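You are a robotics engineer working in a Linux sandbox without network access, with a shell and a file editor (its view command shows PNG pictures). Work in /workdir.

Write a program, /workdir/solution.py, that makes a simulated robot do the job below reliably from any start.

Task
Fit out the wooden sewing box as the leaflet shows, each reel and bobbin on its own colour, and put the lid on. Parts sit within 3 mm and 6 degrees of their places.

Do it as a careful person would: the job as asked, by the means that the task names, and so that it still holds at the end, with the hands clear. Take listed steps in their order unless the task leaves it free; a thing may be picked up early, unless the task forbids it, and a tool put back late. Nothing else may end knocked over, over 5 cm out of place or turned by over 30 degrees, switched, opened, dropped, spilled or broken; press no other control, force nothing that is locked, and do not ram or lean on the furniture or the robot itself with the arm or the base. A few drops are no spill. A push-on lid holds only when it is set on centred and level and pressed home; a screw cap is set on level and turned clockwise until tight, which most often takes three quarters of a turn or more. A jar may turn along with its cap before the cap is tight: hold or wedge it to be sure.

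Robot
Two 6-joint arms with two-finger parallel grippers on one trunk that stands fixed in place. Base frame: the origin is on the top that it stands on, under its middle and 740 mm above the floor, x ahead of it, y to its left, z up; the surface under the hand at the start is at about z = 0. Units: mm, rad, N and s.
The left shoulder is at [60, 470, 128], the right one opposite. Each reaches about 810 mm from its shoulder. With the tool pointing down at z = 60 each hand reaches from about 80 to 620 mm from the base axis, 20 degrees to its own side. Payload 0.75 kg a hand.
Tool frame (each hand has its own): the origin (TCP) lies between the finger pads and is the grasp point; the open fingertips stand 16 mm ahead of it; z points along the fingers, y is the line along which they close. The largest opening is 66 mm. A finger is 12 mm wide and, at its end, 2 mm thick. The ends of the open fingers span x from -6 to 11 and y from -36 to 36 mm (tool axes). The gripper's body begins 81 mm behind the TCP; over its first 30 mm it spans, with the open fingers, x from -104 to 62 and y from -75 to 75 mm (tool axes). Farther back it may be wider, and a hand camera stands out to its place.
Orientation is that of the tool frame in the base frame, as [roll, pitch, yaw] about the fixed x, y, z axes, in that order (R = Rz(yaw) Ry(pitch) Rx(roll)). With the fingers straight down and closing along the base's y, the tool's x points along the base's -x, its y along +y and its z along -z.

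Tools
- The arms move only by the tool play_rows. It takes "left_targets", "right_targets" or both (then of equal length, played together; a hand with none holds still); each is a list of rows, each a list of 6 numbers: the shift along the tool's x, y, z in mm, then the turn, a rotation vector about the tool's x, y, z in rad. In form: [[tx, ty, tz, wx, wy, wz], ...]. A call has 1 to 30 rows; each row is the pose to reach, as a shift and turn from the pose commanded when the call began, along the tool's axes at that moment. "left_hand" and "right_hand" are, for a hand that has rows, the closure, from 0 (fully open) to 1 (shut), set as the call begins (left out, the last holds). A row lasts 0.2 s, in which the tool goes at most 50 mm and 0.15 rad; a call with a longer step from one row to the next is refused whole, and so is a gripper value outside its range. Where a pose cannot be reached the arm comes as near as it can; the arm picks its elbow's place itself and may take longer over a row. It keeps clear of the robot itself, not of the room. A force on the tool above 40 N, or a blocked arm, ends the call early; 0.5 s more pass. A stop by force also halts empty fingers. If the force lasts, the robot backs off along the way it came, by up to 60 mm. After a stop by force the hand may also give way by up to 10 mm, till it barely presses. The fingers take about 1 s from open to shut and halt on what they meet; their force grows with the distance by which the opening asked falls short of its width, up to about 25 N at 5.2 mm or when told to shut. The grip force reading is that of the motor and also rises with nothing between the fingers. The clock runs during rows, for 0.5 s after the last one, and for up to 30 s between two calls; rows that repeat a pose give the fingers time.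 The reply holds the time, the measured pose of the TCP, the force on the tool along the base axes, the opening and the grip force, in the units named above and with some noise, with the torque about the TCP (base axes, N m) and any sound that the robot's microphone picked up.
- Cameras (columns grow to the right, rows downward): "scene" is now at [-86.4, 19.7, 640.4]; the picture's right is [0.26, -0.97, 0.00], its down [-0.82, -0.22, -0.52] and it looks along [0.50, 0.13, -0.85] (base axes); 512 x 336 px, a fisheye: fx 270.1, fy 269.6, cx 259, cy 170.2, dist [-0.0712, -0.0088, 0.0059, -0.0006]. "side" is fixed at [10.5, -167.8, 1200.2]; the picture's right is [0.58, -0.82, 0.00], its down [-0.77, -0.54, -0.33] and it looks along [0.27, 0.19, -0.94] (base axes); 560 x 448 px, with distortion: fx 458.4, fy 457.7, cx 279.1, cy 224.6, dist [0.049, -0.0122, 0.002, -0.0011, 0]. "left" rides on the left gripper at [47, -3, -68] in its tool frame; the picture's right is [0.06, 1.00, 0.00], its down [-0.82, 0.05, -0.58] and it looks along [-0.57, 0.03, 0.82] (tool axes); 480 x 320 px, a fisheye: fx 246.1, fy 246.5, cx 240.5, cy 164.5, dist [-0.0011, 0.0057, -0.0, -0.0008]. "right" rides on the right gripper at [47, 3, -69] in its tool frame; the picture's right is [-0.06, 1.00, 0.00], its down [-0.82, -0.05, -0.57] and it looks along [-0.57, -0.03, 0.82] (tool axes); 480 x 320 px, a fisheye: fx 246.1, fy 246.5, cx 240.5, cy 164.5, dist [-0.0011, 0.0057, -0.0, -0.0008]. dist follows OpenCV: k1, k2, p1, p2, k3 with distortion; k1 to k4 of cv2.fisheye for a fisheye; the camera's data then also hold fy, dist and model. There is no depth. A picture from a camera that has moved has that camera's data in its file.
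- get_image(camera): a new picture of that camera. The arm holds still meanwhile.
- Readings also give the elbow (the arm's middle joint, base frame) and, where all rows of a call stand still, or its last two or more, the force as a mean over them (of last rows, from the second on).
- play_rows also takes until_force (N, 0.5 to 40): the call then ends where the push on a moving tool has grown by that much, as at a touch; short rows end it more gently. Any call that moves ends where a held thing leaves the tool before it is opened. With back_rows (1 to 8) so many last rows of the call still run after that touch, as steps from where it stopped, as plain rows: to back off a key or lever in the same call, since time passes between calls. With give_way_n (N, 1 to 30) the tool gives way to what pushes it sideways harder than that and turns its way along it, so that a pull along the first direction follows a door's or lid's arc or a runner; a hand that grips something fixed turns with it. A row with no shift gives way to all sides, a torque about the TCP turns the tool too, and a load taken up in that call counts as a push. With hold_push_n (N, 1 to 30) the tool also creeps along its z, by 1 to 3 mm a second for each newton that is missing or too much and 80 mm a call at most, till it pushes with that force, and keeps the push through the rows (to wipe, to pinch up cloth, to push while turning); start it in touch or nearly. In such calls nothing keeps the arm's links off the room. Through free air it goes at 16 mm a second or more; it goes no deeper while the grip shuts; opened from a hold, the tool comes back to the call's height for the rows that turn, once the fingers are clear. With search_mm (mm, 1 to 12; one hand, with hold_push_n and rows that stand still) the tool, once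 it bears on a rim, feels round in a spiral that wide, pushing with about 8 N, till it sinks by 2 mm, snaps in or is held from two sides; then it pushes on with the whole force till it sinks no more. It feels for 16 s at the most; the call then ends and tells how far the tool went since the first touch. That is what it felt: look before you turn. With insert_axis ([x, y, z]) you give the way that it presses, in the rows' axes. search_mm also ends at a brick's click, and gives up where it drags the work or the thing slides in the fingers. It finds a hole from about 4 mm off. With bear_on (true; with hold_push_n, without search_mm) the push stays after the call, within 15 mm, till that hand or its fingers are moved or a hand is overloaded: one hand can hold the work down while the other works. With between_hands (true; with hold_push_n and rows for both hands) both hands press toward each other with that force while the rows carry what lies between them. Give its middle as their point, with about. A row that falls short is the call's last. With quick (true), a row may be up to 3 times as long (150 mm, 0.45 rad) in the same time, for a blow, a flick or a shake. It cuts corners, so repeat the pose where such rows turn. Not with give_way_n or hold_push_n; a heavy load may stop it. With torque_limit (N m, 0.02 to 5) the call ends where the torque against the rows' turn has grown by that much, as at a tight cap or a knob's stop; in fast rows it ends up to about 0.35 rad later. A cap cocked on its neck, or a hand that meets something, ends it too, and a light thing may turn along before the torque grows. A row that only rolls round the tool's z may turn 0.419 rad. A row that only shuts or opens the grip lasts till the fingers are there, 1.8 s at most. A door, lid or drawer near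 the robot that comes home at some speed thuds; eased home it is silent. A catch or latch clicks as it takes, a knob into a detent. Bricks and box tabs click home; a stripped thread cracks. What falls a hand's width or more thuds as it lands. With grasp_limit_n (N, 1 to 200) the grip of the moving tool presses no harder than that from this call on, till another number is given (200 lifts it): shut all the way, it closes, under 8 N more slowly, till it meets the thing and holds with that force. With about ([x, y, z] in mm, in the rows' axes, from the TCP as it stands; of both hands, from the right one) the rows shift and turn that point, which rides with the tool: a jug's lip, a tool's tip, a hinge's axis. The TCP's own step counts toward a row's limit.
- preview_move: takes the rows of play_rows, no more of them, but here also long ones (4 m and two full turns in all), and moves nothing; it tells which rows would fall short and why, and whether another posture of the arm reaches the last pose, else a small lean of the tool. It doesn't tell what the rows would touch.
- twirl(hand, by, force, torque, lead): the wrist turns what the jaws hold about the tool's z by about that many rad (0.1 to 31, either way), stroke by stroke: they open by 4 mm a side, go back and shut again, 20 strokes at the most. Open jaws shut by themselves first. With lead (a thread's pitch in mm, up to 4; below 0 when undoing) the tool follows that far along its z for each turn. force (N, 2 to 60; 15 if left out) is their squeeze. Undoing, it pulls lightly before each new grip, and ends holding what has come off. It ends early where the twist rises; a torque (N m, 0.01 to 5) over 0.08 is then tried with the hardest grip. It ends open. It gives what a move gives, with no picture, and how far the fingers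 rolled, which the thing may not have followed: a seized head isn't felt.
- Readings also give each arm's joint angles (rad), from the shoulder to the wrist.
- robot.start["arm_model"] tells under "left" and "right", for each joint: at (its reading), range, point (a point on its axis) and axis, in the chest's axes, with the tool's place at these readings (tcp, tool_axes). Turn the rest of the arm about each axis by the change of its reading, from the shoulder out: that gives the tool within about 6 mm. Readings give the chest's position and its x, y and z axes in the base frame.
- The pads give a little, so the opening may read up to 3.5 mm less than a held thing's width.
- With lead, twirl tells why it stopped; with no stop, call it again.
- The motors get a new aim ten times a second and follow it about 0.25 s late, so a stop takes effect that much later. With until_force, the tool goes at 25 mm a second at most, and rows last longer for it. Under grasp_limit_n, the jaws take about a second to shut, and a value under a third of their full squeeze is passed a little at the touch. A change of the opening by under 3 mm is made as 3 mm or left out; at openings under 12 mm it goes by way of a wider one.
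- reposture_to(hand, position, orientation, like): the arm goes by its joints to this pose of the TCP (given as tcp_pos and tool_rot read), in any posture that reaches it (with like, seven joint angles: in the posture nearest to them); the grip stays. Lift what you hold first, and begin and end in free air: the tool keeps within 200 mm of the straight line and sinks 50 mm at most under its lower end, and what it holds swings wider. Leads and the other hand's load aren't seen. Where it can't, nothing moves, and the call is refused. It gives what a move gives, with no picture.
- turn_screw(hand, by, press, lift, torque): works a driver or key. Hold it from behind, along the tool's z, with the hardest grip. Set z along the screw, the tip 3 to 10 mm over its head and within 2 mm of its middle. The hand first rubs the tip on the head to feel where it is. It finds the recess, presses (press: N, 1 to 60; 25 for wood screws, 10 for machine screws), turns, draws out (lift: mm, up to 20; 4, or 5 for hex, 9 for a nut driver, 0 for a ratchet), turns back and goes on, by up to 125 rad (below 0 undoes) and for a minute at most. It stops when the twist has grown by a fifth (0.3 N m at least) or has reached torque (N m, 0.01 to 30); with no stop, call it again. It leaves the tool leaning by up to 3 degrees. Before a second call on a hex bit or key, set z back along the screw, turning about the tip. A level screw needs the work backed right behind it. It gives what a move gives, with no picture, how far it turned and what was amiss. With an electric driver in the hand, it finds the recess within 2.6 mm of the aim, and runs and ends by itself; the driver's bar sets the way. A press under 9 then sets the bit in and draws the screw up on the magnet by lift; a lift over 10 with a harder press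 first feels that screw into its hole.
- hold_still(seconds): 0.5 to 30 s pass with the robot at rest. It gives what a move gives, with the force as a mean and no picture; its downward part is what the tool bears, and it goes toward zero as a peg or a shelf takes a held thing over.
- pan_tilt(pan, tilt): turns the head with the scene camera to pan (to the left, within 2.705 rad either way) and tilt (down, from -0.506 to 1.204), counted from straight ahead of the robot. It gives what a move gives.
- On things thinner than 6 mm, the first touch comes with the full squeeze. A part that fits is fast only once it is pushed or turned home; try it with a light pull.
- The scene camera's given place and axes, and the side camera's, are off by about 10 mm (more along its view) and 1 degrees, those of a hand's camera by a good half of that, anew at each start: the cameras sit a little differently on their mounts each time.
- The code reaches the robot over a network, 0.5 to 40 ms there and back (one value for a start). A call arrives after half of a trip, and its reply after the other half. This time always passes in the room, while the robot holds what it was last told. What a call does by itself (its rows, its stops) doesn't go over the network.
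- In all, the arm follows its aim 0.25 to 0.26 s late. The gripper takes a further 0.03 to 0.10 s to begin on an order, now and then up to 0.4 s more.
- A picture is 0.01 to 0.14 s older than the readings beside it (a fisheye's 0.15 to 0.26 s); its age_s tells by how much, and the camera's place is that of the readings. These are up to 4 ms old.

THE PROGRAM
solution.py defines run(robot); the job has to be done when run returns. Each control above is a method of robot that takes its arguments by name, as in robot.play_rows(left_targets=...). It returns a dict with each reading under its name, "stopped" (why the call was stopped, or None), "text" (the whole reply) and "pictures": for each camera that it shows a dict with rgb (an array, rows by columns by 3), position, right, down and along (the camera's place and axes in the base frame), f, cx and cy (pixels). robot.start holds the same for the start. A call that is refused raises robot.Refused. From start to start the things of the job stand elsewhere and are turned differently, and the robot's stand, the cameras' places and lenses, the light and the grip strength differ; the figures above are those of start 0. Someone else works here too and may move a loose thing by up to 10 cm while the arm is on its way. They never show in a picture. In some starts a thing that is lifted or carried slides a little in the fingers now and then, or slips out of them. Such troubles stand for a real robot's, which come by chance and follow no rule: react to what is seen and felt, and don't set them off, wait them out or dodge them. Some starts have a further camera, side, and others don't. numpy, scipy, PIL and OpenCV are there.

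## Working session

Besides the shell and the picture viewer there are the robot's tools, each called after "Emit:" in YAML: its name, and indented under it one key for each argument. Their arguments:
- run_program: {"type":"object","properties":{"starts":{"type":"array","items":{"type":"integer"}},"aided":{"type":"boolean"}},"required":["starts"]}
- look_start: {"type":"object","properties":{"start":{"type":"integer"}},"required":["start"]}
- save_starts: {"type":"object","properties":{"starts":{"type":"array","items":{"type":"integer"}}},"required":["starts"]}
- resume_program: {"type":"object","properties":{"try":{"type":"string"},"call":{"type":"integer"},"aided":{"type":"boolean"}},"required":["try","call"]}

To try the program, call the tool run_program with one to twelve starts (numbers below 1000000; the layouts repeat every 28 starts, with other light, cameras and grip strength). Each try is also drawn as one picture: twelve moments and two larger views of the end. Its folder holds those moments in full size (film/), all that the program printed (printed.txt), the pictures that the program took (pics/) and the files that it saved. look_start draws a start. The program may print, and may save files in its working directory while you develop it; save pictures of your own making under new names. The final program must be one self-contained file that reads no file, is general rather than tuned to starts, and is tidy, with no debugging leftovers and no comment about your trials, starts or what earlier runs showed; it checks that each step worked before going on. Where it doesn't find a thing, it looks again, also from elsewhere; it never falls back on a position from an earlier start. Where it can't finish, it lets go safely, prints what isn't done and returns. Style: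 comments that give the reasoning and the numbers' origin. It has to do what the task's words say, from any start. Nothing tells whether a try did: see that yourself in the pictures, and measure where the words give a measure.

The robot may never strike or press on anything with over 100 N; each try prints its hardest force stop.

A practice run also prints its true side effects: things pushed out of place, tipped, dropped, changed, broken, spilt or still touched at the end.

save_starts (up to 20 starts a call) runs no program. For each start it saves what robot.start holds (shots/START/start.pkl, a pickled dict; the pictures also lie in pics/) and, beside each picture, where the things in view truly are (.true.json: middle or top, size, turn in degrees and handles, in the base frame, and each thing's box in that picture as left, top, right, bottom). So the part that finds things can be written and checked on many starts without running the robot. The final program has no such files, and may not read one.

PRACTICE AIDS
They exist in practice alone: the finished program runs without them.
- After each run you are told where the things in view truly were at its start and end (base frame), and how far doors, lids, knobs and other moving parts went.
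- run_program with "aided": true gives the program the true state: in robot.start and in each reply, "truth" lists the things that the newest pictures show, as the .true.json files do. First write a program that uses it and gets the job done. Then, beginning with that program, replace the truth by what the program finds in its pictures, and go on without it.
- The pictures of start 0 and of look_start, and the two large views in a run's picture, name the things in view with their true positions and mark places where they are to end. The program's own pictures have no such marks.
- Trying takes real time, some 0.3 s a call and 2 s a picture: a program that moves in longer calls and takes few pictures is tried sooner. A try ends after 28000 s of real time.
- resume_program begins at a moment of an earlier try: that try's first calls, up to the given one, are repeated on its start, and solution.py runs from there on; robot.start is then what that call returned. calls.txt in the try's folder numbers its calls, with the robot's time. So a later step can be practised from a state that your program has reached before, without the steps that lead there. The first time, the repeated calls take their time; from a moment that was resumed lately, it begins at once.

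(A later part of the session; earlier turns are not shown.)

Emit:
run_program:
  starts: [188,189,190,191,192,193,194,195,196,197,198,199]

```text
start 188: the program ran to its end; ended at 1082 s after 1040 calls; force stops 0; side effects: none; picture: runs/051_start188/film.png
truly, at the start (base frame, mm): wooden sewing box middle [233.0, 3.0, 34.0], turned 96.0 degrees; long divider middle [311.0, -250.0, 30.0], turned 6.0 degrees; short divider middle [307.0, -218.0, 30.0], turned 6.0 degrees; short divider middle [304.0, -186.0, 30.0], turned 6.0 degrees; red cotton reel middle [199.0, 335.0, 30.0], turned -136.0 degrees; red plastic bobbin middle [304.0, 215.0, 21.0], turned -90.0 degrees; blue cotton reel middle [321.0, 484.0, 22.0], turned -78.0 degrees; blue plastic bobbin middle [304.0, 395.0, 21.0], turned -90.0 degrees; green cotton reel middle [260.0, 349.0, 30.0], turned -128.0 degrees; green plastic bobbin middle [304.0, 335.0, 21.0], turned -90.0 degrees; yellow cotton reel middle [219.0, 494.0, 22.0], turned 109.0 degrees; yellow plastic bobbin middle [304.0, 275.0, 21.0], turned -90.0 degrees; pincushion middle [535.0, 334.0, 18.0], turned 158.0 degrees; round tape measure middle [116.0, 240.0, 11.0], turned -26.0 degrees; silver thimble middle [446.0, 393.0, 11.0], turned 59.0 degrees; needle case middle [343.0, 332.0, 33.0], turned -70.0 degrees
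truly, at the end (base frame, mm): wooden sewing box middle [232.0, 3.0, 34.0], turned 96.0 degrees; long divider middle [233.0, 3.0, 32.0], turned 96.0 degrees; short divider middle [228.0, 47.0, 32.0], turned 6.0 degrees; short divider middle [237.0, -41.0, 32.0], turned 6.0 degrees; red cotton reel middle [200.0, -109.0, 32.0], turned -107.0 degrees; red plastic bobbin middle [172.0, -22.0, 44.0], turned 145.0 degrees; blue cotton reel middle [178.0, 106.0, 32.0], turned -162.0 degrees; blue plastic bobbin middle [205.0, 19.0, 44.0], turned -140.0 degrees; green cotton reel middle [182.0, 66.0, 32.0], turned -123.0 degrees; green plastic bobbin middle [210.0, -18.0, 44.0], turned 150.0 degrees; yellow cotton reel middle [196.0, -69.0, 32.0], turned -132.0 degrees; yellow plastic bobbin middle [168.0, 16.0, 44.0], turned 70.0 degrees; pincushion middle [287.0, -79.0, 28.0], turned -87.0 degrees; round tape measure middle [266.0, 95.0, 21.0], turned -140.0 degrees; silver thimble middle [279.0, -14.0, 41.0], turned 5.0 degrees; needle case middle [275.0, 27.0, 35.0], turned -123.0 degrees
the pincushion has been moved
The box is fitted out and its lid is on.

start 189: the program ran to its end; ended at 1442 s after 1429 calls; force stops 0; side effects: none; picture: runs/051_start189/film.png
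truly, at the start (base frame, mm): wooden sewing box middle [246.0, 42.0, 34.0], turned -167.0 degrees; long divider middle [324.0, -207.0, 30.0], turned 2.0 degrees; short divider middle [322.0, -175.0, 30.0], turned 2.0 degrees; short divider middle [321.0, -143.0, 30.0], turned 2.0 degrees; red cotton reel middle [467.0, 344.0, 22.0], turned 151.0 degrees; red plastic bobbin middle [354.0, 265.0, 21.0], turned -90.0 degrees; blue cotton reel middle [119.0, 204.0, 22.0], turned 90.0 degrees; blue plastic bobbin middle [354.0, 445.0, 21.0], turned -90.0 degrees; green cotton reel middle [553.0, 462.0, 22.0], turned -17.0 degrees; green plastic bobbin middle [354.0, 385.0, 21.0], turned -90.0 degrees; yellow cotton reel middle [491.0, 210.0, 22.0], turned 103.0 degrees; yellow plastic bobbin middle [354.0, 325.0, 21.0], turned -90.0 degrees; pincushion middle [231.0, 461.0, 23.0], turned 66.0 degrees; round tape measure middle [165.0, 346.0, 11.0], turned 47.0 degrees; silver thimble middle [341.0, 204.0, 9.0], turned 179.0 degrees; needle case middle [292.0, 392.0, 33.0], turned -153.0 degrees
truly, at the end (base frame, mm): wooden sewing box middle [246.0, 38.0, 34.0], turned -167.0 degrees; long divider middle [246.0, 39.0, 32.0], turned -167.0 degrees; short divider middle [204.0, 29.0, 32.0], turned 103.0 degrees; short divider middle [289.0, 49.0, 32.0], turned 103.0 degrees; red cotton reel middle [361.0, 20.0, 32.0], turned -179.0 degrees; red plastic bobbin middle [279.0, -18.0, 44.0], turned -133.0 degrees; blue cotton reel middle [151.0, -29.0, 32.0], turned 46.0 degrees; blue plastic bobbin middle [234.0, 10.0, 44.0], turned -92.0 degrees; green cotton reel middle [190.0, -20.0, 32.0], turned -180.0 degrees; green plastic bobbin middle [271.0, 19.0, 44.0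], turned 180.0 degrees; yellow cotton reel middle [322.0, 11.0, 32.0], turned 145.0 degrees; yellow plastic bobbin middle [242.0, -27.0, 44.0], turned -154.0 degrees; pincushion middle [322.0, 102.0, 28.0], turned -66.0 degrees; round tape measure middle [150.0, 61.0, 21.0], turned 31.0 degrees; silver thimble middle [255.0, 87.0, 41.0], turned -170.0 degrees; needle case middle [217.0, 76.0, 35.0], turned 56.0 degrees
stopped in row 7 (right hand): the held thing left the tool; the commanded pose is now the measured one
The box is fitted out and its lid is on.

start 190: the program ran to its end; ended at 1345 s after 1680 calls; force stops 0; side effects: none; picture: runs/051_start190/film.png
truly, at the start (base frame, mm): wooden sewing box middle [320.0, -35.0, 34.0], turned -12.0 degrees; long divider middle [360.0, -257.0, 30.0], turned 1.0 degrees; short divider middle [359.0, -225.0, 30.0], turned 1.0 degrees; short divider middle [358.0, -194.0, 30.0], turned 1.0 degrees; red cotton reel middle [455.0, 152.0, 14.0], turned -134.0 degrees; red plastic bobbin middle [354.0, 215.0, 21.0], turned -90.0 degrees; blue cotton reel middle [141.0, 309.0, 22.0], turned -176.0 degrees; blue plastic bobbin middle [354.0, 395.0, 21.0], turned -90.0 degrees; green cotton reel middle [187.0, 174.0, 22.0], turned -96.0 degrees; green plastic bobbin middle [354.0, 335.0, 21.0], turned -90.0 degrees; yellow cotton reel middle [546.0, 409.0, 22.0], turned 56.0 degrees; yellow plastic bobbin middle [354.0, 275.0, 21.0], turned -90.0 degrees; pincushion middle [230.0, 488.0, 18.0], turned -115.0 degrees; round tape measure middle [298.0, 231.0, 19.0], turned -96.0 degrees; silver thimble middle [342.0, 151.0, 11.0], turned -42.0 degrees; needle case middle [548.0, 314.0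, 25.0], turned 67.0 degrees
truly, at the end (base frame, mm): wooden sewing box middle [320.0, -35.0, 34.0], turned -12.0 degrees; long divider middle [137.0, -193.0, 22.0], turned 122.0 degrees; short divider middle [358.0, -223.0, 30.0], turned 2.0 degrees; short divider middle [316.0, -33.0, 32.0], turned 168.0 degrees; red cotton reel middle [455.0, 152.0, 14.0], turned -134.0 degrees; red plastic bobbin middle [354.0, 215.0, 21.0], turned -90.0 degrees; blue cotton reel middle [141.0, 309.0, 22.0], turned -176.0 degrees; blue plastic bobbin middle [354.0, 395.0, 21.0], turned -90.0 degrees; green cotton reel middle [187.0, 174.0, 22.0], turned -96.0 degrees; green plastic bobbin middle [354.0, 335.0, 21.0], turned -90.0 degrees; yellow cotton reel middle [546.0, 409.0, 22.0], turned 56.0 degrees; yellow plastic bobbin middle [354.0, 275.0, 21.0], turned -90.0 degrees; pincushion middle [230.0, 488.0, 18.0], turned -115.0 degrees; round tape measure middle [298.0, 231.0, 19.0], turned -96.0 degrees; silver thimble middle [342.0, 151.0, 11.0], turned -42.0 degrees; needle case middle [548.0, 314.0, 25.0], turned 67.0 degrees
the short divider would not go in
the short divider would not go in
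the short divider would not go in
there is no room for the hand as it holds the short divider
the short divider would not go in
the short divider would not go in
the short divider would not go in
the short divider would not go in
Not done: short divider, short divider, yellow reel, green reel, blue reel, red reel, yellow bobbin, green bobbin, blue bobbin, red bobbin, tape measure, needle case, thimble, pincushion, lid

start 191: the program ran to its end; ended at 1326 s after 1262 calls; force stops 0; side effects: none; picture: runs/051_start191/film.png
truly, at the start (base frame, mm): wooden sewing box middle [217.0, 45.0, 34.0], turned -91.0 degrees; long divider middle [330.0, -217.0, 30.0], turned 17.0 degrees; short divider middle [320.0, -186.0, 30.0], turned 17.0 degrees; short divider middle [311.0, -156.0, 30.0], turned 17.0 degrees; red cotton reel middle [436.0, 169.0, 22.0], turned -74.0 degrees; red plastic bobbin middle [354.0, 265.0, 21.0], turned -90.0 degrees; blue cotton reel middle [292.0, 208.0, 14.0], turned 180.0 degrees; blue plastic bobbin middle [354.0, 445.0, 21.0], turned -90.0 degrees; green cotton reel middle [406.0, 355.0, 30.0], turned -1.0 degrees; green plastic bobbin middle [354.0, 385.0, 21.0], turned -90.0 degrees; yellow cotton reel middle [313.0, 397.0, 30.0], turned -175.0 degrees; yellow plastic bobbin middle [354.0, 325.0, 21.0], turned -90.0 degrees; pincushion middle [117.0, 296.0, 18.0], turned -158.0 degrees; round tape measure middle [343.0, 550.0, 11.0], turned -178.0 degrees; silver thimble middle [214.0, 439.0, 11.0], turned -144.0 degrees; needle case middle [343.0, 166.0, 25.0], turned 89.0 degrees
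truly, at the end (base frame, mm): wooden sewing box middle [217.0, 46.0, 34.0], turned -91.0 degrees; long divider middle [217.0, 46.0, 32.0], turned 89.0 degrees; short divider middle [216.0, 1.0, 32.0], turned 178.0 degrees; short divider middle [218.0, 90.0, 32.0], turned -2.0 degrees; red cotton reel middle [264.0, 152.0, 32.0], turned -125.0 degrees; red plastic bobbin middle [281.0, 63.0, 44.0], turned -43.0 degrees; blue cotton reel middle [258.0, -63.0, 32.0], turned -55.0 degrees; blue plastic bobbin middle [241.0, 26.0, 44.0], turned -98.0 degrees; green cotton reel middle [259.0, -23.0, 32.0], turned -30.0 degrees; green plastic bobbin middle [243.0, 64.0, 44.0], turned -144.0 degrees; yellow cotton reel middle [263.0, 113.0, 32.0], turned 96.0 degrees; yellow plastic bobbin middle [280.0, 25.0, 44.0], turned -45.0 degrees; pincushion middle [176.0, 136.0, 28.0], turned -157.0 degrees; round tape measure middle [170.0, -41.0, 21.0], turned 15.0 degrees; silver thimble middle [175.0, 66.0, 41.0], turned 94.0 degrees; needle case middle [173.0, 26.0, 35.0], turned 135.0 degrees
stopped in row 5 (right hand): the held thing left the tool; the commanded pose is now the measured one
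The box is fitted out and its lid is on.

start 192: the program ran to its end; ended at 1157 s after 1172 calls; force stops 0; side effects: none; picture: runs/051_start192/film.png
truly, at the start (base frame, mm): wooden sewing box middle [224.0, 55.0, 34.0], turned 91.0 degrees; long divider middle [304.0, -201.0, 30.0], turned 5.0 degrees; short divider middle [301.0, -169.0, 30.0], turned 5.0 degrees; short divider middle [299.0, -137.0, 30.0], turned 5.0 degrees; red cotton reel middle [388.0, 114.0, 22.0], turned 11.0 degrees; red plastic bobbin middle [354.0, 265.0, 21.0], turned -90.0 degrees; blue cotton reel middle [474.0, 271.0, 22.0], turned -70.0 degrees; blue plastic bobbin middle [354.0, 445.0, 21.0], turned -90.0 degrees; green cotton reel middle [443.0, 519.0, 14.0], turned -177.0 degrees; green plastic bobbin middle [354.0, 385.0, 21.0], turned -90.0 degrees; yellow cotton reel middle [494.0, 389.0, 22.0], turned 44.0 degrees; yellow plastic bobbin middle [354.0, 325.0, 21.0], turned -90.0 degrees; pincushion middle [220.0, 436.0, 21.0], turned 128.0 degrees; round tape measure middle [187.0, 290.0, 11.0], turned -143.0 degrees; silver thimble middle [436.0, 185.0, 11.0], turned -123.0 degrees; needle case middle [317.0, 387.0, 33.0], turned -65.0 degrees
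truly, at the end (base frame, mm): wooden sewing box middle [224.0, 54.0, 34.0], turned 91.0 degrees; long divider middle [223.0, 55.0, 32.0], turned 91.0 degrees; short divider middle [223.0, 98.0, 32.0], turned -180.0 degrees; short divider middle [224.0, 10.0, 32.0], turned -180.0 degrees; red cotton reel middle [180.0, -53.0, 32.0], turned -7.0 degrees; red plastic bobbin middle [160.0, 35.0, 44.0], turned 126.0 degrees; blue cotton reel middle [179.0, 162.0, 32.0], turned -128.0 degrees; blue plastic bobbin middle [198.0, 73.0, 44.0], turned -92.0 degrees; green cotton reel middle [179.0, 123.0, 32.0], turned -161.0 degrees; green plastic bobbin middle [198.0, 35.0, 44.0], turned 106.0 degrees; yellow cotton reel middle [180.0, -14.0, 32.0], turned -47.0 degrees; yellow plastic bobbin middle [160.0, 73.0, 44.0], turned 107.0 degrees; pincushion middle [268.0, -34.0, 28.0], turned 26.0 degrees; round tape measure middle [266.0, 144.0, 21.0], turned 7.0 degrees; silver thimble middle [268.0, 34.0, 41.0], turned 163.0 degrees; needle case middle [267.0, 74.0, 35.0], turned -142.0 degrees
The box is fitted out and its lid is on.

start 193: the program ran to its end; ended at 1109 s after 1123 calls; force stops 0; side effects: none; picture: runs/051_start193/film.png
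truly, at the start (base frame, mm): wooden sewing box middle [269.0, 24.0, 34.0], turned 172.0 degrees; long divider middle [300.0, -200.0, 30.0], turned -8.0 degrees; short divider middle [304.0, -168.0, 30.0], turned -8.0 degrees; short divider middle [309.0, -136.0, 30.0], turned -8.0 degrees; red cotton reel middle [199.0, 214.0, 22.0], turned 0.0 degrees; red plastic bobbin middle [354.0, 265.0, 21.0], turned -90.0 degrees; blue cotton reel middle [90.0, 257.0, 22.0], turned -27.0 degrees; blue plastic bobbin middle [354.0, 445.0, 21.0], turned -90.0 degrees; green cotton reel middle [603.0, 388.0, 22.0], turned 155.0 degrees; green plastic bobbin middle [354.0, 385.0, 21.0], turned -90.0 degrees; yellow cotton reel middle [457.0, 6.0, 22.0], turned -89.0 degrees; yellow plastic bobbin middle [354.0, 325.0, 21.0], turned -90.0 degrees; pincushion middle [364.0, 192.0, 18.0], turned -121.0 degrees; round tape measure middle [400.0, 541.0, 11.0], turned 40.0 degrees; silver thimble middle [214.0, 536.0, 11.0], turned -114.0 degrees; needle case middle [271.0, 174.0, 25.0], turned 120.0 degrees
truly, at the end (base frame, mm): wooden sewing box middle [269.0, 23.0, 34.0], turned 172.0 degrees; long divider middle [269.0, 23.0, 32.0], turned 172.0 degrees; short divider middle [225.0, 29.0, 32.0], turned 82.0 degrees; short divider middle [312.0, 17.0, 32.0], turned 82.0 degrees; red cotton reel middle [369.0, -35.0, 32.0], turned 36.0 degrees; red plastic bobbin middle [279.0, -42.0, 44.0], turned 39.0 degrees; blue cotton reel middle [155.0, -5.0, 32.0], turned -35.0 degrees; blue plastic bobbin middle [246.0, 1.0, 44.0], turned -86.0 degrees; green cotton reel middle [195.0, -11.0, 32.0], turned -17.0 degrees; green plastic bobbin middle [284.0, -4.0, 44.0], turned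 -85.0 degrees; yellow cotton reel middle [330.0, -30.0, 32.0], turned -65.0 degrees; yellow plastic bobbin middle [241.0, -37.0, 44.0], turned 70.0 degrees; pincushion middle [361.0, 56.0, 28.0], turned 153.0 degrees; round tape measure middle [187.0, 80.0, 21.0], turned 151.0 degrees; silver thimble middle [296.0, 64.0, 41.0], turned -136.0 degrees; needle case middle [255.0, 69.0, 35.0], turned -176.0 degrees
The box is fitted out and its lid is on.

start 194: the program ran to its end; ended at 1573 s after 1463 calls; force stops 0; side effects: none; picture: runs/051_start194/film.png
truly, at the start (base frame, mm): wooden sewing box middle [314.0, 13.0, 34.0], turned -95.0 degrees; long divider middle [337.0, -269.0, 30.0], turned 4.0 degrees; short divider middle [335.0, -237.0, 30.0], turned 4.0 degrees; short divider middle [333.0, -205.0, 30.0], turned 4.0 degrees; red cotton reel middle [392.0, 374.0, 30.0], turned -42.0 degrees; red plastic bobbin middle [304.0, 215.0, 21.0], turned -90.0 degrees; blue cotton reel middle [187.0, 470.0, 14.0], turned -173.0 degrees; blue plastic bobbin middle [304.0, 395.0, 21.0], turned -90.0 degrees; green cotton reel middle [441.0, 199.0, 14.0], turned -84.0 degrees; green plastic bobbin middle [304.0, 335.0, 21.0], turned -90.0 degrees; yellow cotton reel middle [488.0, 237.0, 22.0], turned -4.0 degrees; yellow plastic bobbin middle [304.0, 275.0, 21.0], turned -90.0 degrees; pincushion middle [11.0, 280.0, 18.0], turned 155.0 degrees; round tape measure middle [567.0, 249.0, 11.0], turned 19.0 degrees; silver thimble middle [390.0, 464.0, 11.0], turned 16.0 degrees; needle case middle [270.0, 259.0, 33.0], turned 174.0 degrees
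truly, at the end (base frame, mm): wooden sewing box middle [314.0, 13.0, 34.0], turned -95.0 degrees; long divider middle [314.0, 13.0, 32.0], turned 85.0 degrees; short divider middle [310.0, -31.0, 32.0], turned -5.0 degrees; short divider middle [318.0, 57.0, 32.0], turned 175.0 degrees; red cotton reel middle [367.0, 116.0, 32.0], turned -117.0 degrees; red plastic bobbin middle [379.0, 26.0, 44.0], turned 148.0 degrees; blue cotton reel middle [349.0, -99.0, 32.0], turned 42.0 degrees; blue plastic bobbin middle [337.0, -9.0, 44.0], turned 7.0 degrees; green cotton reel middle [352.0, -59.0, 32.0], turned 118.0 degrees; green plastic bobbin middle [341.0, 30.0, 44.0], turned 161.0 degrees; yellow cotton reel middle [364.0, 76.0, 32.0], turned -41.0 degrees; yellow plastic bobbin middle [375.0, -12.0, 44.0], turned 84.0 degrees; pincushion middle [279.0, 103.0, 28.0], turned -137.0 degrees; round tape measure middle [263.0, -71.0, 21.0], turned 0.0 degrees; silver thimble middle [272.0, 37.0, 41.0], turned -79.0 degrees; needle case middle [269.0, -4.0, 35.0], turned 111.0 degrees
The box is fitted out and its lid is on.

start 195: the program ran to its end; ended at 1059 s after 1059 calls; force stops 0; side effects: none; picture: runs/051_start195/film.png
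truly, at the start (base frame, mm): wooden sewing box middle [282.0, 6.0, 34.0], turned 87.0 degrees; long divider middle [357.0, -254.0, 30.0], turned 5.0 degrees; short divider middle [355.0, -222.0, 30.0], turned 5.0 degrees; short divider middle [352.0, -190.0, 30.0], turned 5.0 degrees; red cotton reel middle [469.0, 224.0, 22.0], turned -34.0 degrees; red plastic bobbin middle [354.0, 215.0, 21.0], turned -90.0 degrees; blue cotton reel middle [179.0, 187.0, 22.0], turned 171.0 degrees; blue plastic bobbin middle [354.0, 395.0, 21.0], turned -90.0 degrees; green cotton reel middle [437.0, 98.0, 22.0], turned -78.0 degrees; green plastic bobbin middle [354.0, 335.0, 21.0], turned -90.0 degrees; yellow cotton reel middle [493.0, 386.0, 22.0], turned -130.0 degrees; yellow plastic bobbin middle [354.0, 275.0, 21.0], turned -90.0 degrees; pincushion middle [169.0, 358.0, 18.0], turned -85.0 degrees; round tape measure middle [307.0, 499.0, 11.0], turned -31.0 degrees; silver thimble middle [401.0, 506.0, 11.0], turned -90.0 degrees; needle case middle [123.0, 294.0, 25.0], turned 2.0 degrees
truly, at the end (base frame, mm): wooden sewing box middle [282.0, 5.0, 34.0], turned 87.0 degrees; long divider middle [283.0, 5.0, 32.0], turned 87.0 degrees; short divider middle [285.0, 50.0, 32.0], turned -3.0 degrees; short divider middle [280.0, -38.0, 32.0], turned -3.0 degrees; red cotton reel middle [233.0, -100.0, 32.0], turned -121.0 degrees; red plastic bobbin middle [218.0, -11.0, 44.0], turned -35.0 degrees; blue cotton reel middle [244.0, 115.0, 32.0], turned 140.0 degrees; blue plastic bobbin middle [258.0, 25.0, 44.0], turned 144.0 degrees; green cotton reel middle [242.0, 75.0, 32.0], turned -142.0 degrees; green plastic bobbin middle [257.0, -12.0, 44.0], turned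 -151.0 degrees; yellow cotton reel middle [235.0, -60.0, 32.0], turned 147.0 degrees; yellow plastic bobbin middle [220.0, 27.0, 44.0], turned -72.0 degrees; pincushion middle [324.0, -86.0, 28.0], turned 48.0 degrees; round tape measure middle [330.0, 91.0, 21.0], turned -11.0 degrees; silver thimble middle [325.0, -18.0, 41.0], turned -124.0 degrees; needle case middle [328.0, 23.0, 35.0], turned 136.0 degrees
The box is fitted out and its lid is on.

start 196: the program ran to its end; ended at 1041 s after 1010 calls; force stops 0; side effects: none; picture: runs/051_start196/film.png
truly, at the start (base frame, mm): wooden sewing box middle [238.0, 85.0, 34.0], turned -5.0 degrees; long divider middle [296.0, -140.0, 30.0], turned -13.0 degrees; short divider middle [303.0, -109.0, 30.0], turned -13.0 degrees; short divider middle [310.0, -78.0, 30.0], turned -13.0 degrees; red cotton reel middle [151.0, 360.0, 22.0], turned -7.0 degrees; red plastic bobbin middle [354.0, 265.0, 21.0], turned -90.0 degrees; blue cotton reel middle [444.0, 389.0, 30.0], turned 32.0 degrees; blue plastic bobbin middle [354.0, 445.0, 21.0], turned -90.0 degrees; green cotton reel middle [229.0, 552.0, 22.0], turned -65.0 degrees; green plastic bobbin middle [354.0, 385.0, 21.0], turned -90.0 degrees; yellow cotton reel middle [560.0, 431.0, 22.0], turned 176.0 degrees; yellow plastic bobbin middle [354.0, 325.0, 21.0], turned -90.0 degrees; pincushion middle [282.0, 443.0, 26.0], turned -90.0 degrees; round tape measure middle [471.0, -34.0, 11.0], turned 32.0 degrees; silver thimble middle [292.0, 556.0, 11.0], turned -156.0 degrees; needle case middle [440.0, 257.0, 33.0], turned 51.0 degrees
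truly, at the end (base frame, mm): wooden sewing box middle [238.0, 85.0, 34.0], turned -5.0 degrees; long divider middle [238.0, 85.0, 32.0], turned 175.0 degrees; short divider middle [282.0, 82.0, 32.0], turned 85.0 degrees; short divider middle [194.0, 89.0, 32.0], turned -95.0 degrees; red cotton reel middle [135.0, 139.0, 32.0], turned 29.0 degrees; red plastic bobbin middle [225.0, 150.0, 44.0], turned -140.0 degrees; blue cotton reel middle [349.0, 119.0, 32.0], turned 43.0 degrees; blue plastic bobbin middle [260.0, 109.0, 44.0], turned -63.0 degrees; green cotton reel middle [310.0, 123.0, 32.0], turned -16.0 degrees; green plastic bobbin middle [221.0, 113.0, 44.0], turned -66.0 degrees; yellow cotton reel middle [174.0, 136.0, 32.0], turned -13.0 degrees; yellow plastic bobbin middle [263.0, 147.0, 44.0], turned -169.0 degrees; pincushion middle [146.0, 50.0, 28.0], turned 130.0 degrees; round tape measure middle [322.0, 34.0, 21.0], turned 38.0 degrees; silver thimble middle [214.0, 44.0, 41.0], turned -104.0 degrees; needle case middle [254.0, 40.0, 35.0], turned 74.0 degrees
The box is fitted out and its lid is on.

start 197: the program ran to its end; ended at 1259 s after 1286 calls; force stops 0; side effects: none; picture: runs/051_start197/film.png
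truly, at the start (base frame, mm): wooden sewing box middle [326.0, 56.0, 34.0], turned -92.0 degrees; long divider middle [348.0, -200.0, 30.0], turned -16.0 degrees; short divider middle [357.0, -169.0, 30.0], turned -16.0 degrees; short divider middle [365.0, -139.0, 30.0], turned -16.0 degrees; red cotton reel middle [514.0, 368.0, 22.0], turned 116.0 degrees; red plastic bobbin middle [354.0, 265.0, 21.0], turned -90.0 degrees; blue cotton reel middle [476.0, 44.0, 22.0], turned -44.0 degrees; blue plastic bobbin middle [354.0, 445.0, 21.0], turned -90.0 degrees; green cotton reel middle [218.0, 501.0, 22.0], turned -79.0 degrees; green plastic bobbin middle [354.0, 385.0, 21.0], turned -90.0 degrees; yellow cotton reel middle [555.0, 301.0, 22.0], turned 9.0 degrees; yellow plastic bobbin middle [354.0, 325.0, 21.0], turned -90.0 degrees; pincushion middle [222.0, 400.0, 22.0], turned 59.0 degrees; round tape measure middle [108.0, 178.0, 11.0], turned 139.0 degrees; silver thimble middle [392.0, 332.0, 19.0], turned 41.0 degrees; needle case middle [192.0, 212.0, 25.0], turned -151.0 degrees
truly, at the end (base frame, mm): wooden sewing box middle [325.0, 57.0, 34.0], turned -91.0 degrees; long divider middle [325.0, 57.0, 32.0], turned 89.0 degrees; short divider middle [324.0, 13.0, 32.0], turned -1.0 degrees; short divider middle [326.0, 101.0, 32.0], turned -1.0 degrees; red cotton reel middle [372.0, 164.0, 32.0], turned 40.0 degrees; red plastic bobbin middle [388.0, 75.0, 44.0], turned -66.0 degrees; blue cotton reel middle [367.0, -52.0, 32.0], turned -8.0 degrees; blue plastic bobbin middle [349.0, 37.0, 44.0], turned 178.0 degrees; green cotton reel middle [367.0, -12.0, 32.0], turned -80.0 degrees; green plastic bobbin middle [351.0, 75.0, 44.0],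 turned -163.0 degrees; yellow cotton reel middle [370.0, 124.0, 32.0], turned 8.0 degrees; yellow plastic bobbin middle [387.0, 37.0, 44.0], turned 89.0 degrees; pincushion middle [284.0, 146.0, 28.0], turned 39.0 degrees; round tape measure middle [279.0, -29.0, 21.0], turned 167.0 degrees; silver thimble middle [282.0, 78.0, 41.0], turned -35.0 degrees; needle case middle [281.0, 37.0, 35.0], turned 177.0 degrees
The box is fitted out and its lid is on.

start 198: the program ran to its end; ended at 1119 s after 1070 calls; force stops 0; side effects: none; picture: runs/051_start198/film.png
truly, at the start (base frame, mm): wooden sewing box middle [269.0, 54.0, 34.0], turned -147.0 degrees; long divider middle [395.0, -231.0, 30.0], turned -4.0 degrees; short divider middle [397.0, -199.0, 30.0], turned -4.0 degrees; short divider middle [399.0, -167.0, 30.0], turned -4.0 degrees; red cotton reel middle [465.0, 266.0, 22.0], turned 176.0 degrees; red plastic bobbin middle [354.0, 265.0, 21.0], turned -90.0 degrees; blue cotton reel middle [145.0, 268.0, 22.0], turned 52.0 degrees; blue plastic bobbin middle [354.0, 445.0, 21.0], turned -90.0 degrees; green cotton reel middle [219.0, 284.0, 22.0], turned 38.0 degrees; green plastic bobbin middle [354.0, 385.0, 21.0], turned -90.0 degrees; yellow cotton reel middle [508.0, 371.0, 22.0], turned 18.0 degrees; yellow plastic bobbin middle [354.0, 325.0, 21.0], turned -90.0 degrees; pincushion middle [251.0, 488.0, 23.0], turned 34.0 degrees; round tape measure middle [401.0, 568.0, 11.0], turned -125.0 degrees; silver thimble middle [293.0, 573.0, 11.0], turned -83.0 degrees; needle case middle [515.0, 422.0, 25.0], turned 73.0 degrees
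truly, at the end (base frame, mm): wooden sewing box middle [269.0, 54.0, 34.0], turned -147.0 degrees; long divider middle [269.0, 54.0, 32.0], turned 33.0 degrees; short divider middle [232.0, 30.0, 32.0], turned 123.0 degrees; short divider middle [305.0, 78.0, 32.0], turned 123.0 degrees; red cotton reel middle [383.0, 76.0, 32.0], turned 44.0 degrees; red plastic bobbin middle [318.0, 11.0, 44.0], turned -68.0 degrees; blue cotton reel middle [202.0, -42.0, 32.0], turned 41.0 degrees; blue plastic bobbin middle [266.0, 23.0, 44.0], turned -159.0 degrees; green cotton reel middle [236.0, -20.0, 32.0], turned -24.0 degrees; green plastic bobbin middle [298.0, 43.0, 44.0], turned -148.0 degrees; yellow cotton reel middle [350.0, 54.0, 32.0], turned 134.0 degrees; yellow plastic bobbin middle [287.0, -9.0, 44.0], turned -179.0 degrees; pincushion middle [319.0, 141.0, 28.0], turned 4.0 degrees; round tape measure middle [171.0, 43.0, 21.0], turned 19.0 degrees; silver thimble middle [262.0, 101.0, 41.0], turned 11.0 degrees; needle case middle [228.0, 79.0, 35.0], turned -68.0 degrees
stopped in row 10 (left hand): the held thing left the tool; the commanded pose is now the measured one
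The box is fitted out and its lid is on.

start 199: the program ran to its end; ended at 1160 s after 1156 calls; force stops 0; side effects: none; picture: runs/051_start199/film.png
truly, at the start (base frame, mm): wooden sewing box middle [286.0, -12.0, 34.0], turned -87.0 degrees; long divider middle [327.0, -264.0, 30.0], turned -8.0 degrees; short divider middle [332.0, -233.0, 30.0], turned -8.0 degrees; short divider middle [336.0, -201.0, 30.0], turned -8.0 degrees; red cotton reel middle [209.0, 469.0, 22.0], turned 5.0 degrees; red plastic bobbin middle [354.0, 215.0, 21.0], turned -90.0 degrees; blue cotton reel middle [109.0, 115.0, 22.0], turned -70.0 degrees; blue plastic bobbin middle [354.0, 395.0, 21.0], turned -90.0 degrees; green cotton reel middle [604.0, 291.0, 22.0], turned 30.0 degrees; green plastic bobbin middle [354.0, 335.0, 21.0], turned -90.0 degrees; yellow cotton reel middle [490.0, 356.0, 22.0], turned -84.0 degrees; yellow plastic bobbin middle [354.0, 275.0, 21.0], turned -90.0 degrees; pincushion middle [57.0, 198.0, 18.0], turned -68.0 degrees; round tape measure middle [272.0, 184.0, 19.0], turned 103.0 degrees; silver thimble middle [382.0, 153.0, 9.0], turned -29.0 degrees; needle case middle [181.0, 374.0, 25.0], turned -39.0 degrees
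truly, at the end (base frame, mm): wooden sewing box middle [286.0, -11.0, 34.0], turned -87.0 degrees; long divider middle [285.0, -11.0, 32.0], turned 93.0 degrees; short divider middle [288.0, -56.0, 32.0], turned 3.0 degrees; short divider middle [283.0, 33.0, 32.0], turned 3.0 degrees; red cotton reel middle [324.0, 99.0, 32.0], turned -67.0 degrees; red plastic bobbin middle [348.0, 11.0, 44.0], turned 152.0 degrees; blue cotton reel middle [336.0, -117.0, 32.0], turned 8.0 degrees; blue plastic bobbin middle [311.0, -30.0, 44.0], turned 3.0 degrees; green cotton reel middle [333.0, -77.0, 32.0], turned -35.0 degrees; green plastic bobbin middle [310.0, 9.0, 44.0], turned -62.0 degrees; yellow cotton reel middle [326.0, 59.0, 32.0], turned -155.0 degrees; yellow plastic bobbin middle [349.0, -27.0, 44.0], turned 94.0 degrees; pincushion middle [239.0, 73.0, 28.0], turned 83.0 degrees; round tape measure middle [246.0, -102.0, 21.0], turned 35.0 degrees; silver thimble middle [241.0, 5.0, 41.0], turned 173.0 degrees; needle case middle [243.0, -34.0, 35.0], turned 11.0 degrees
The box is fitted out and its lid is on.
```

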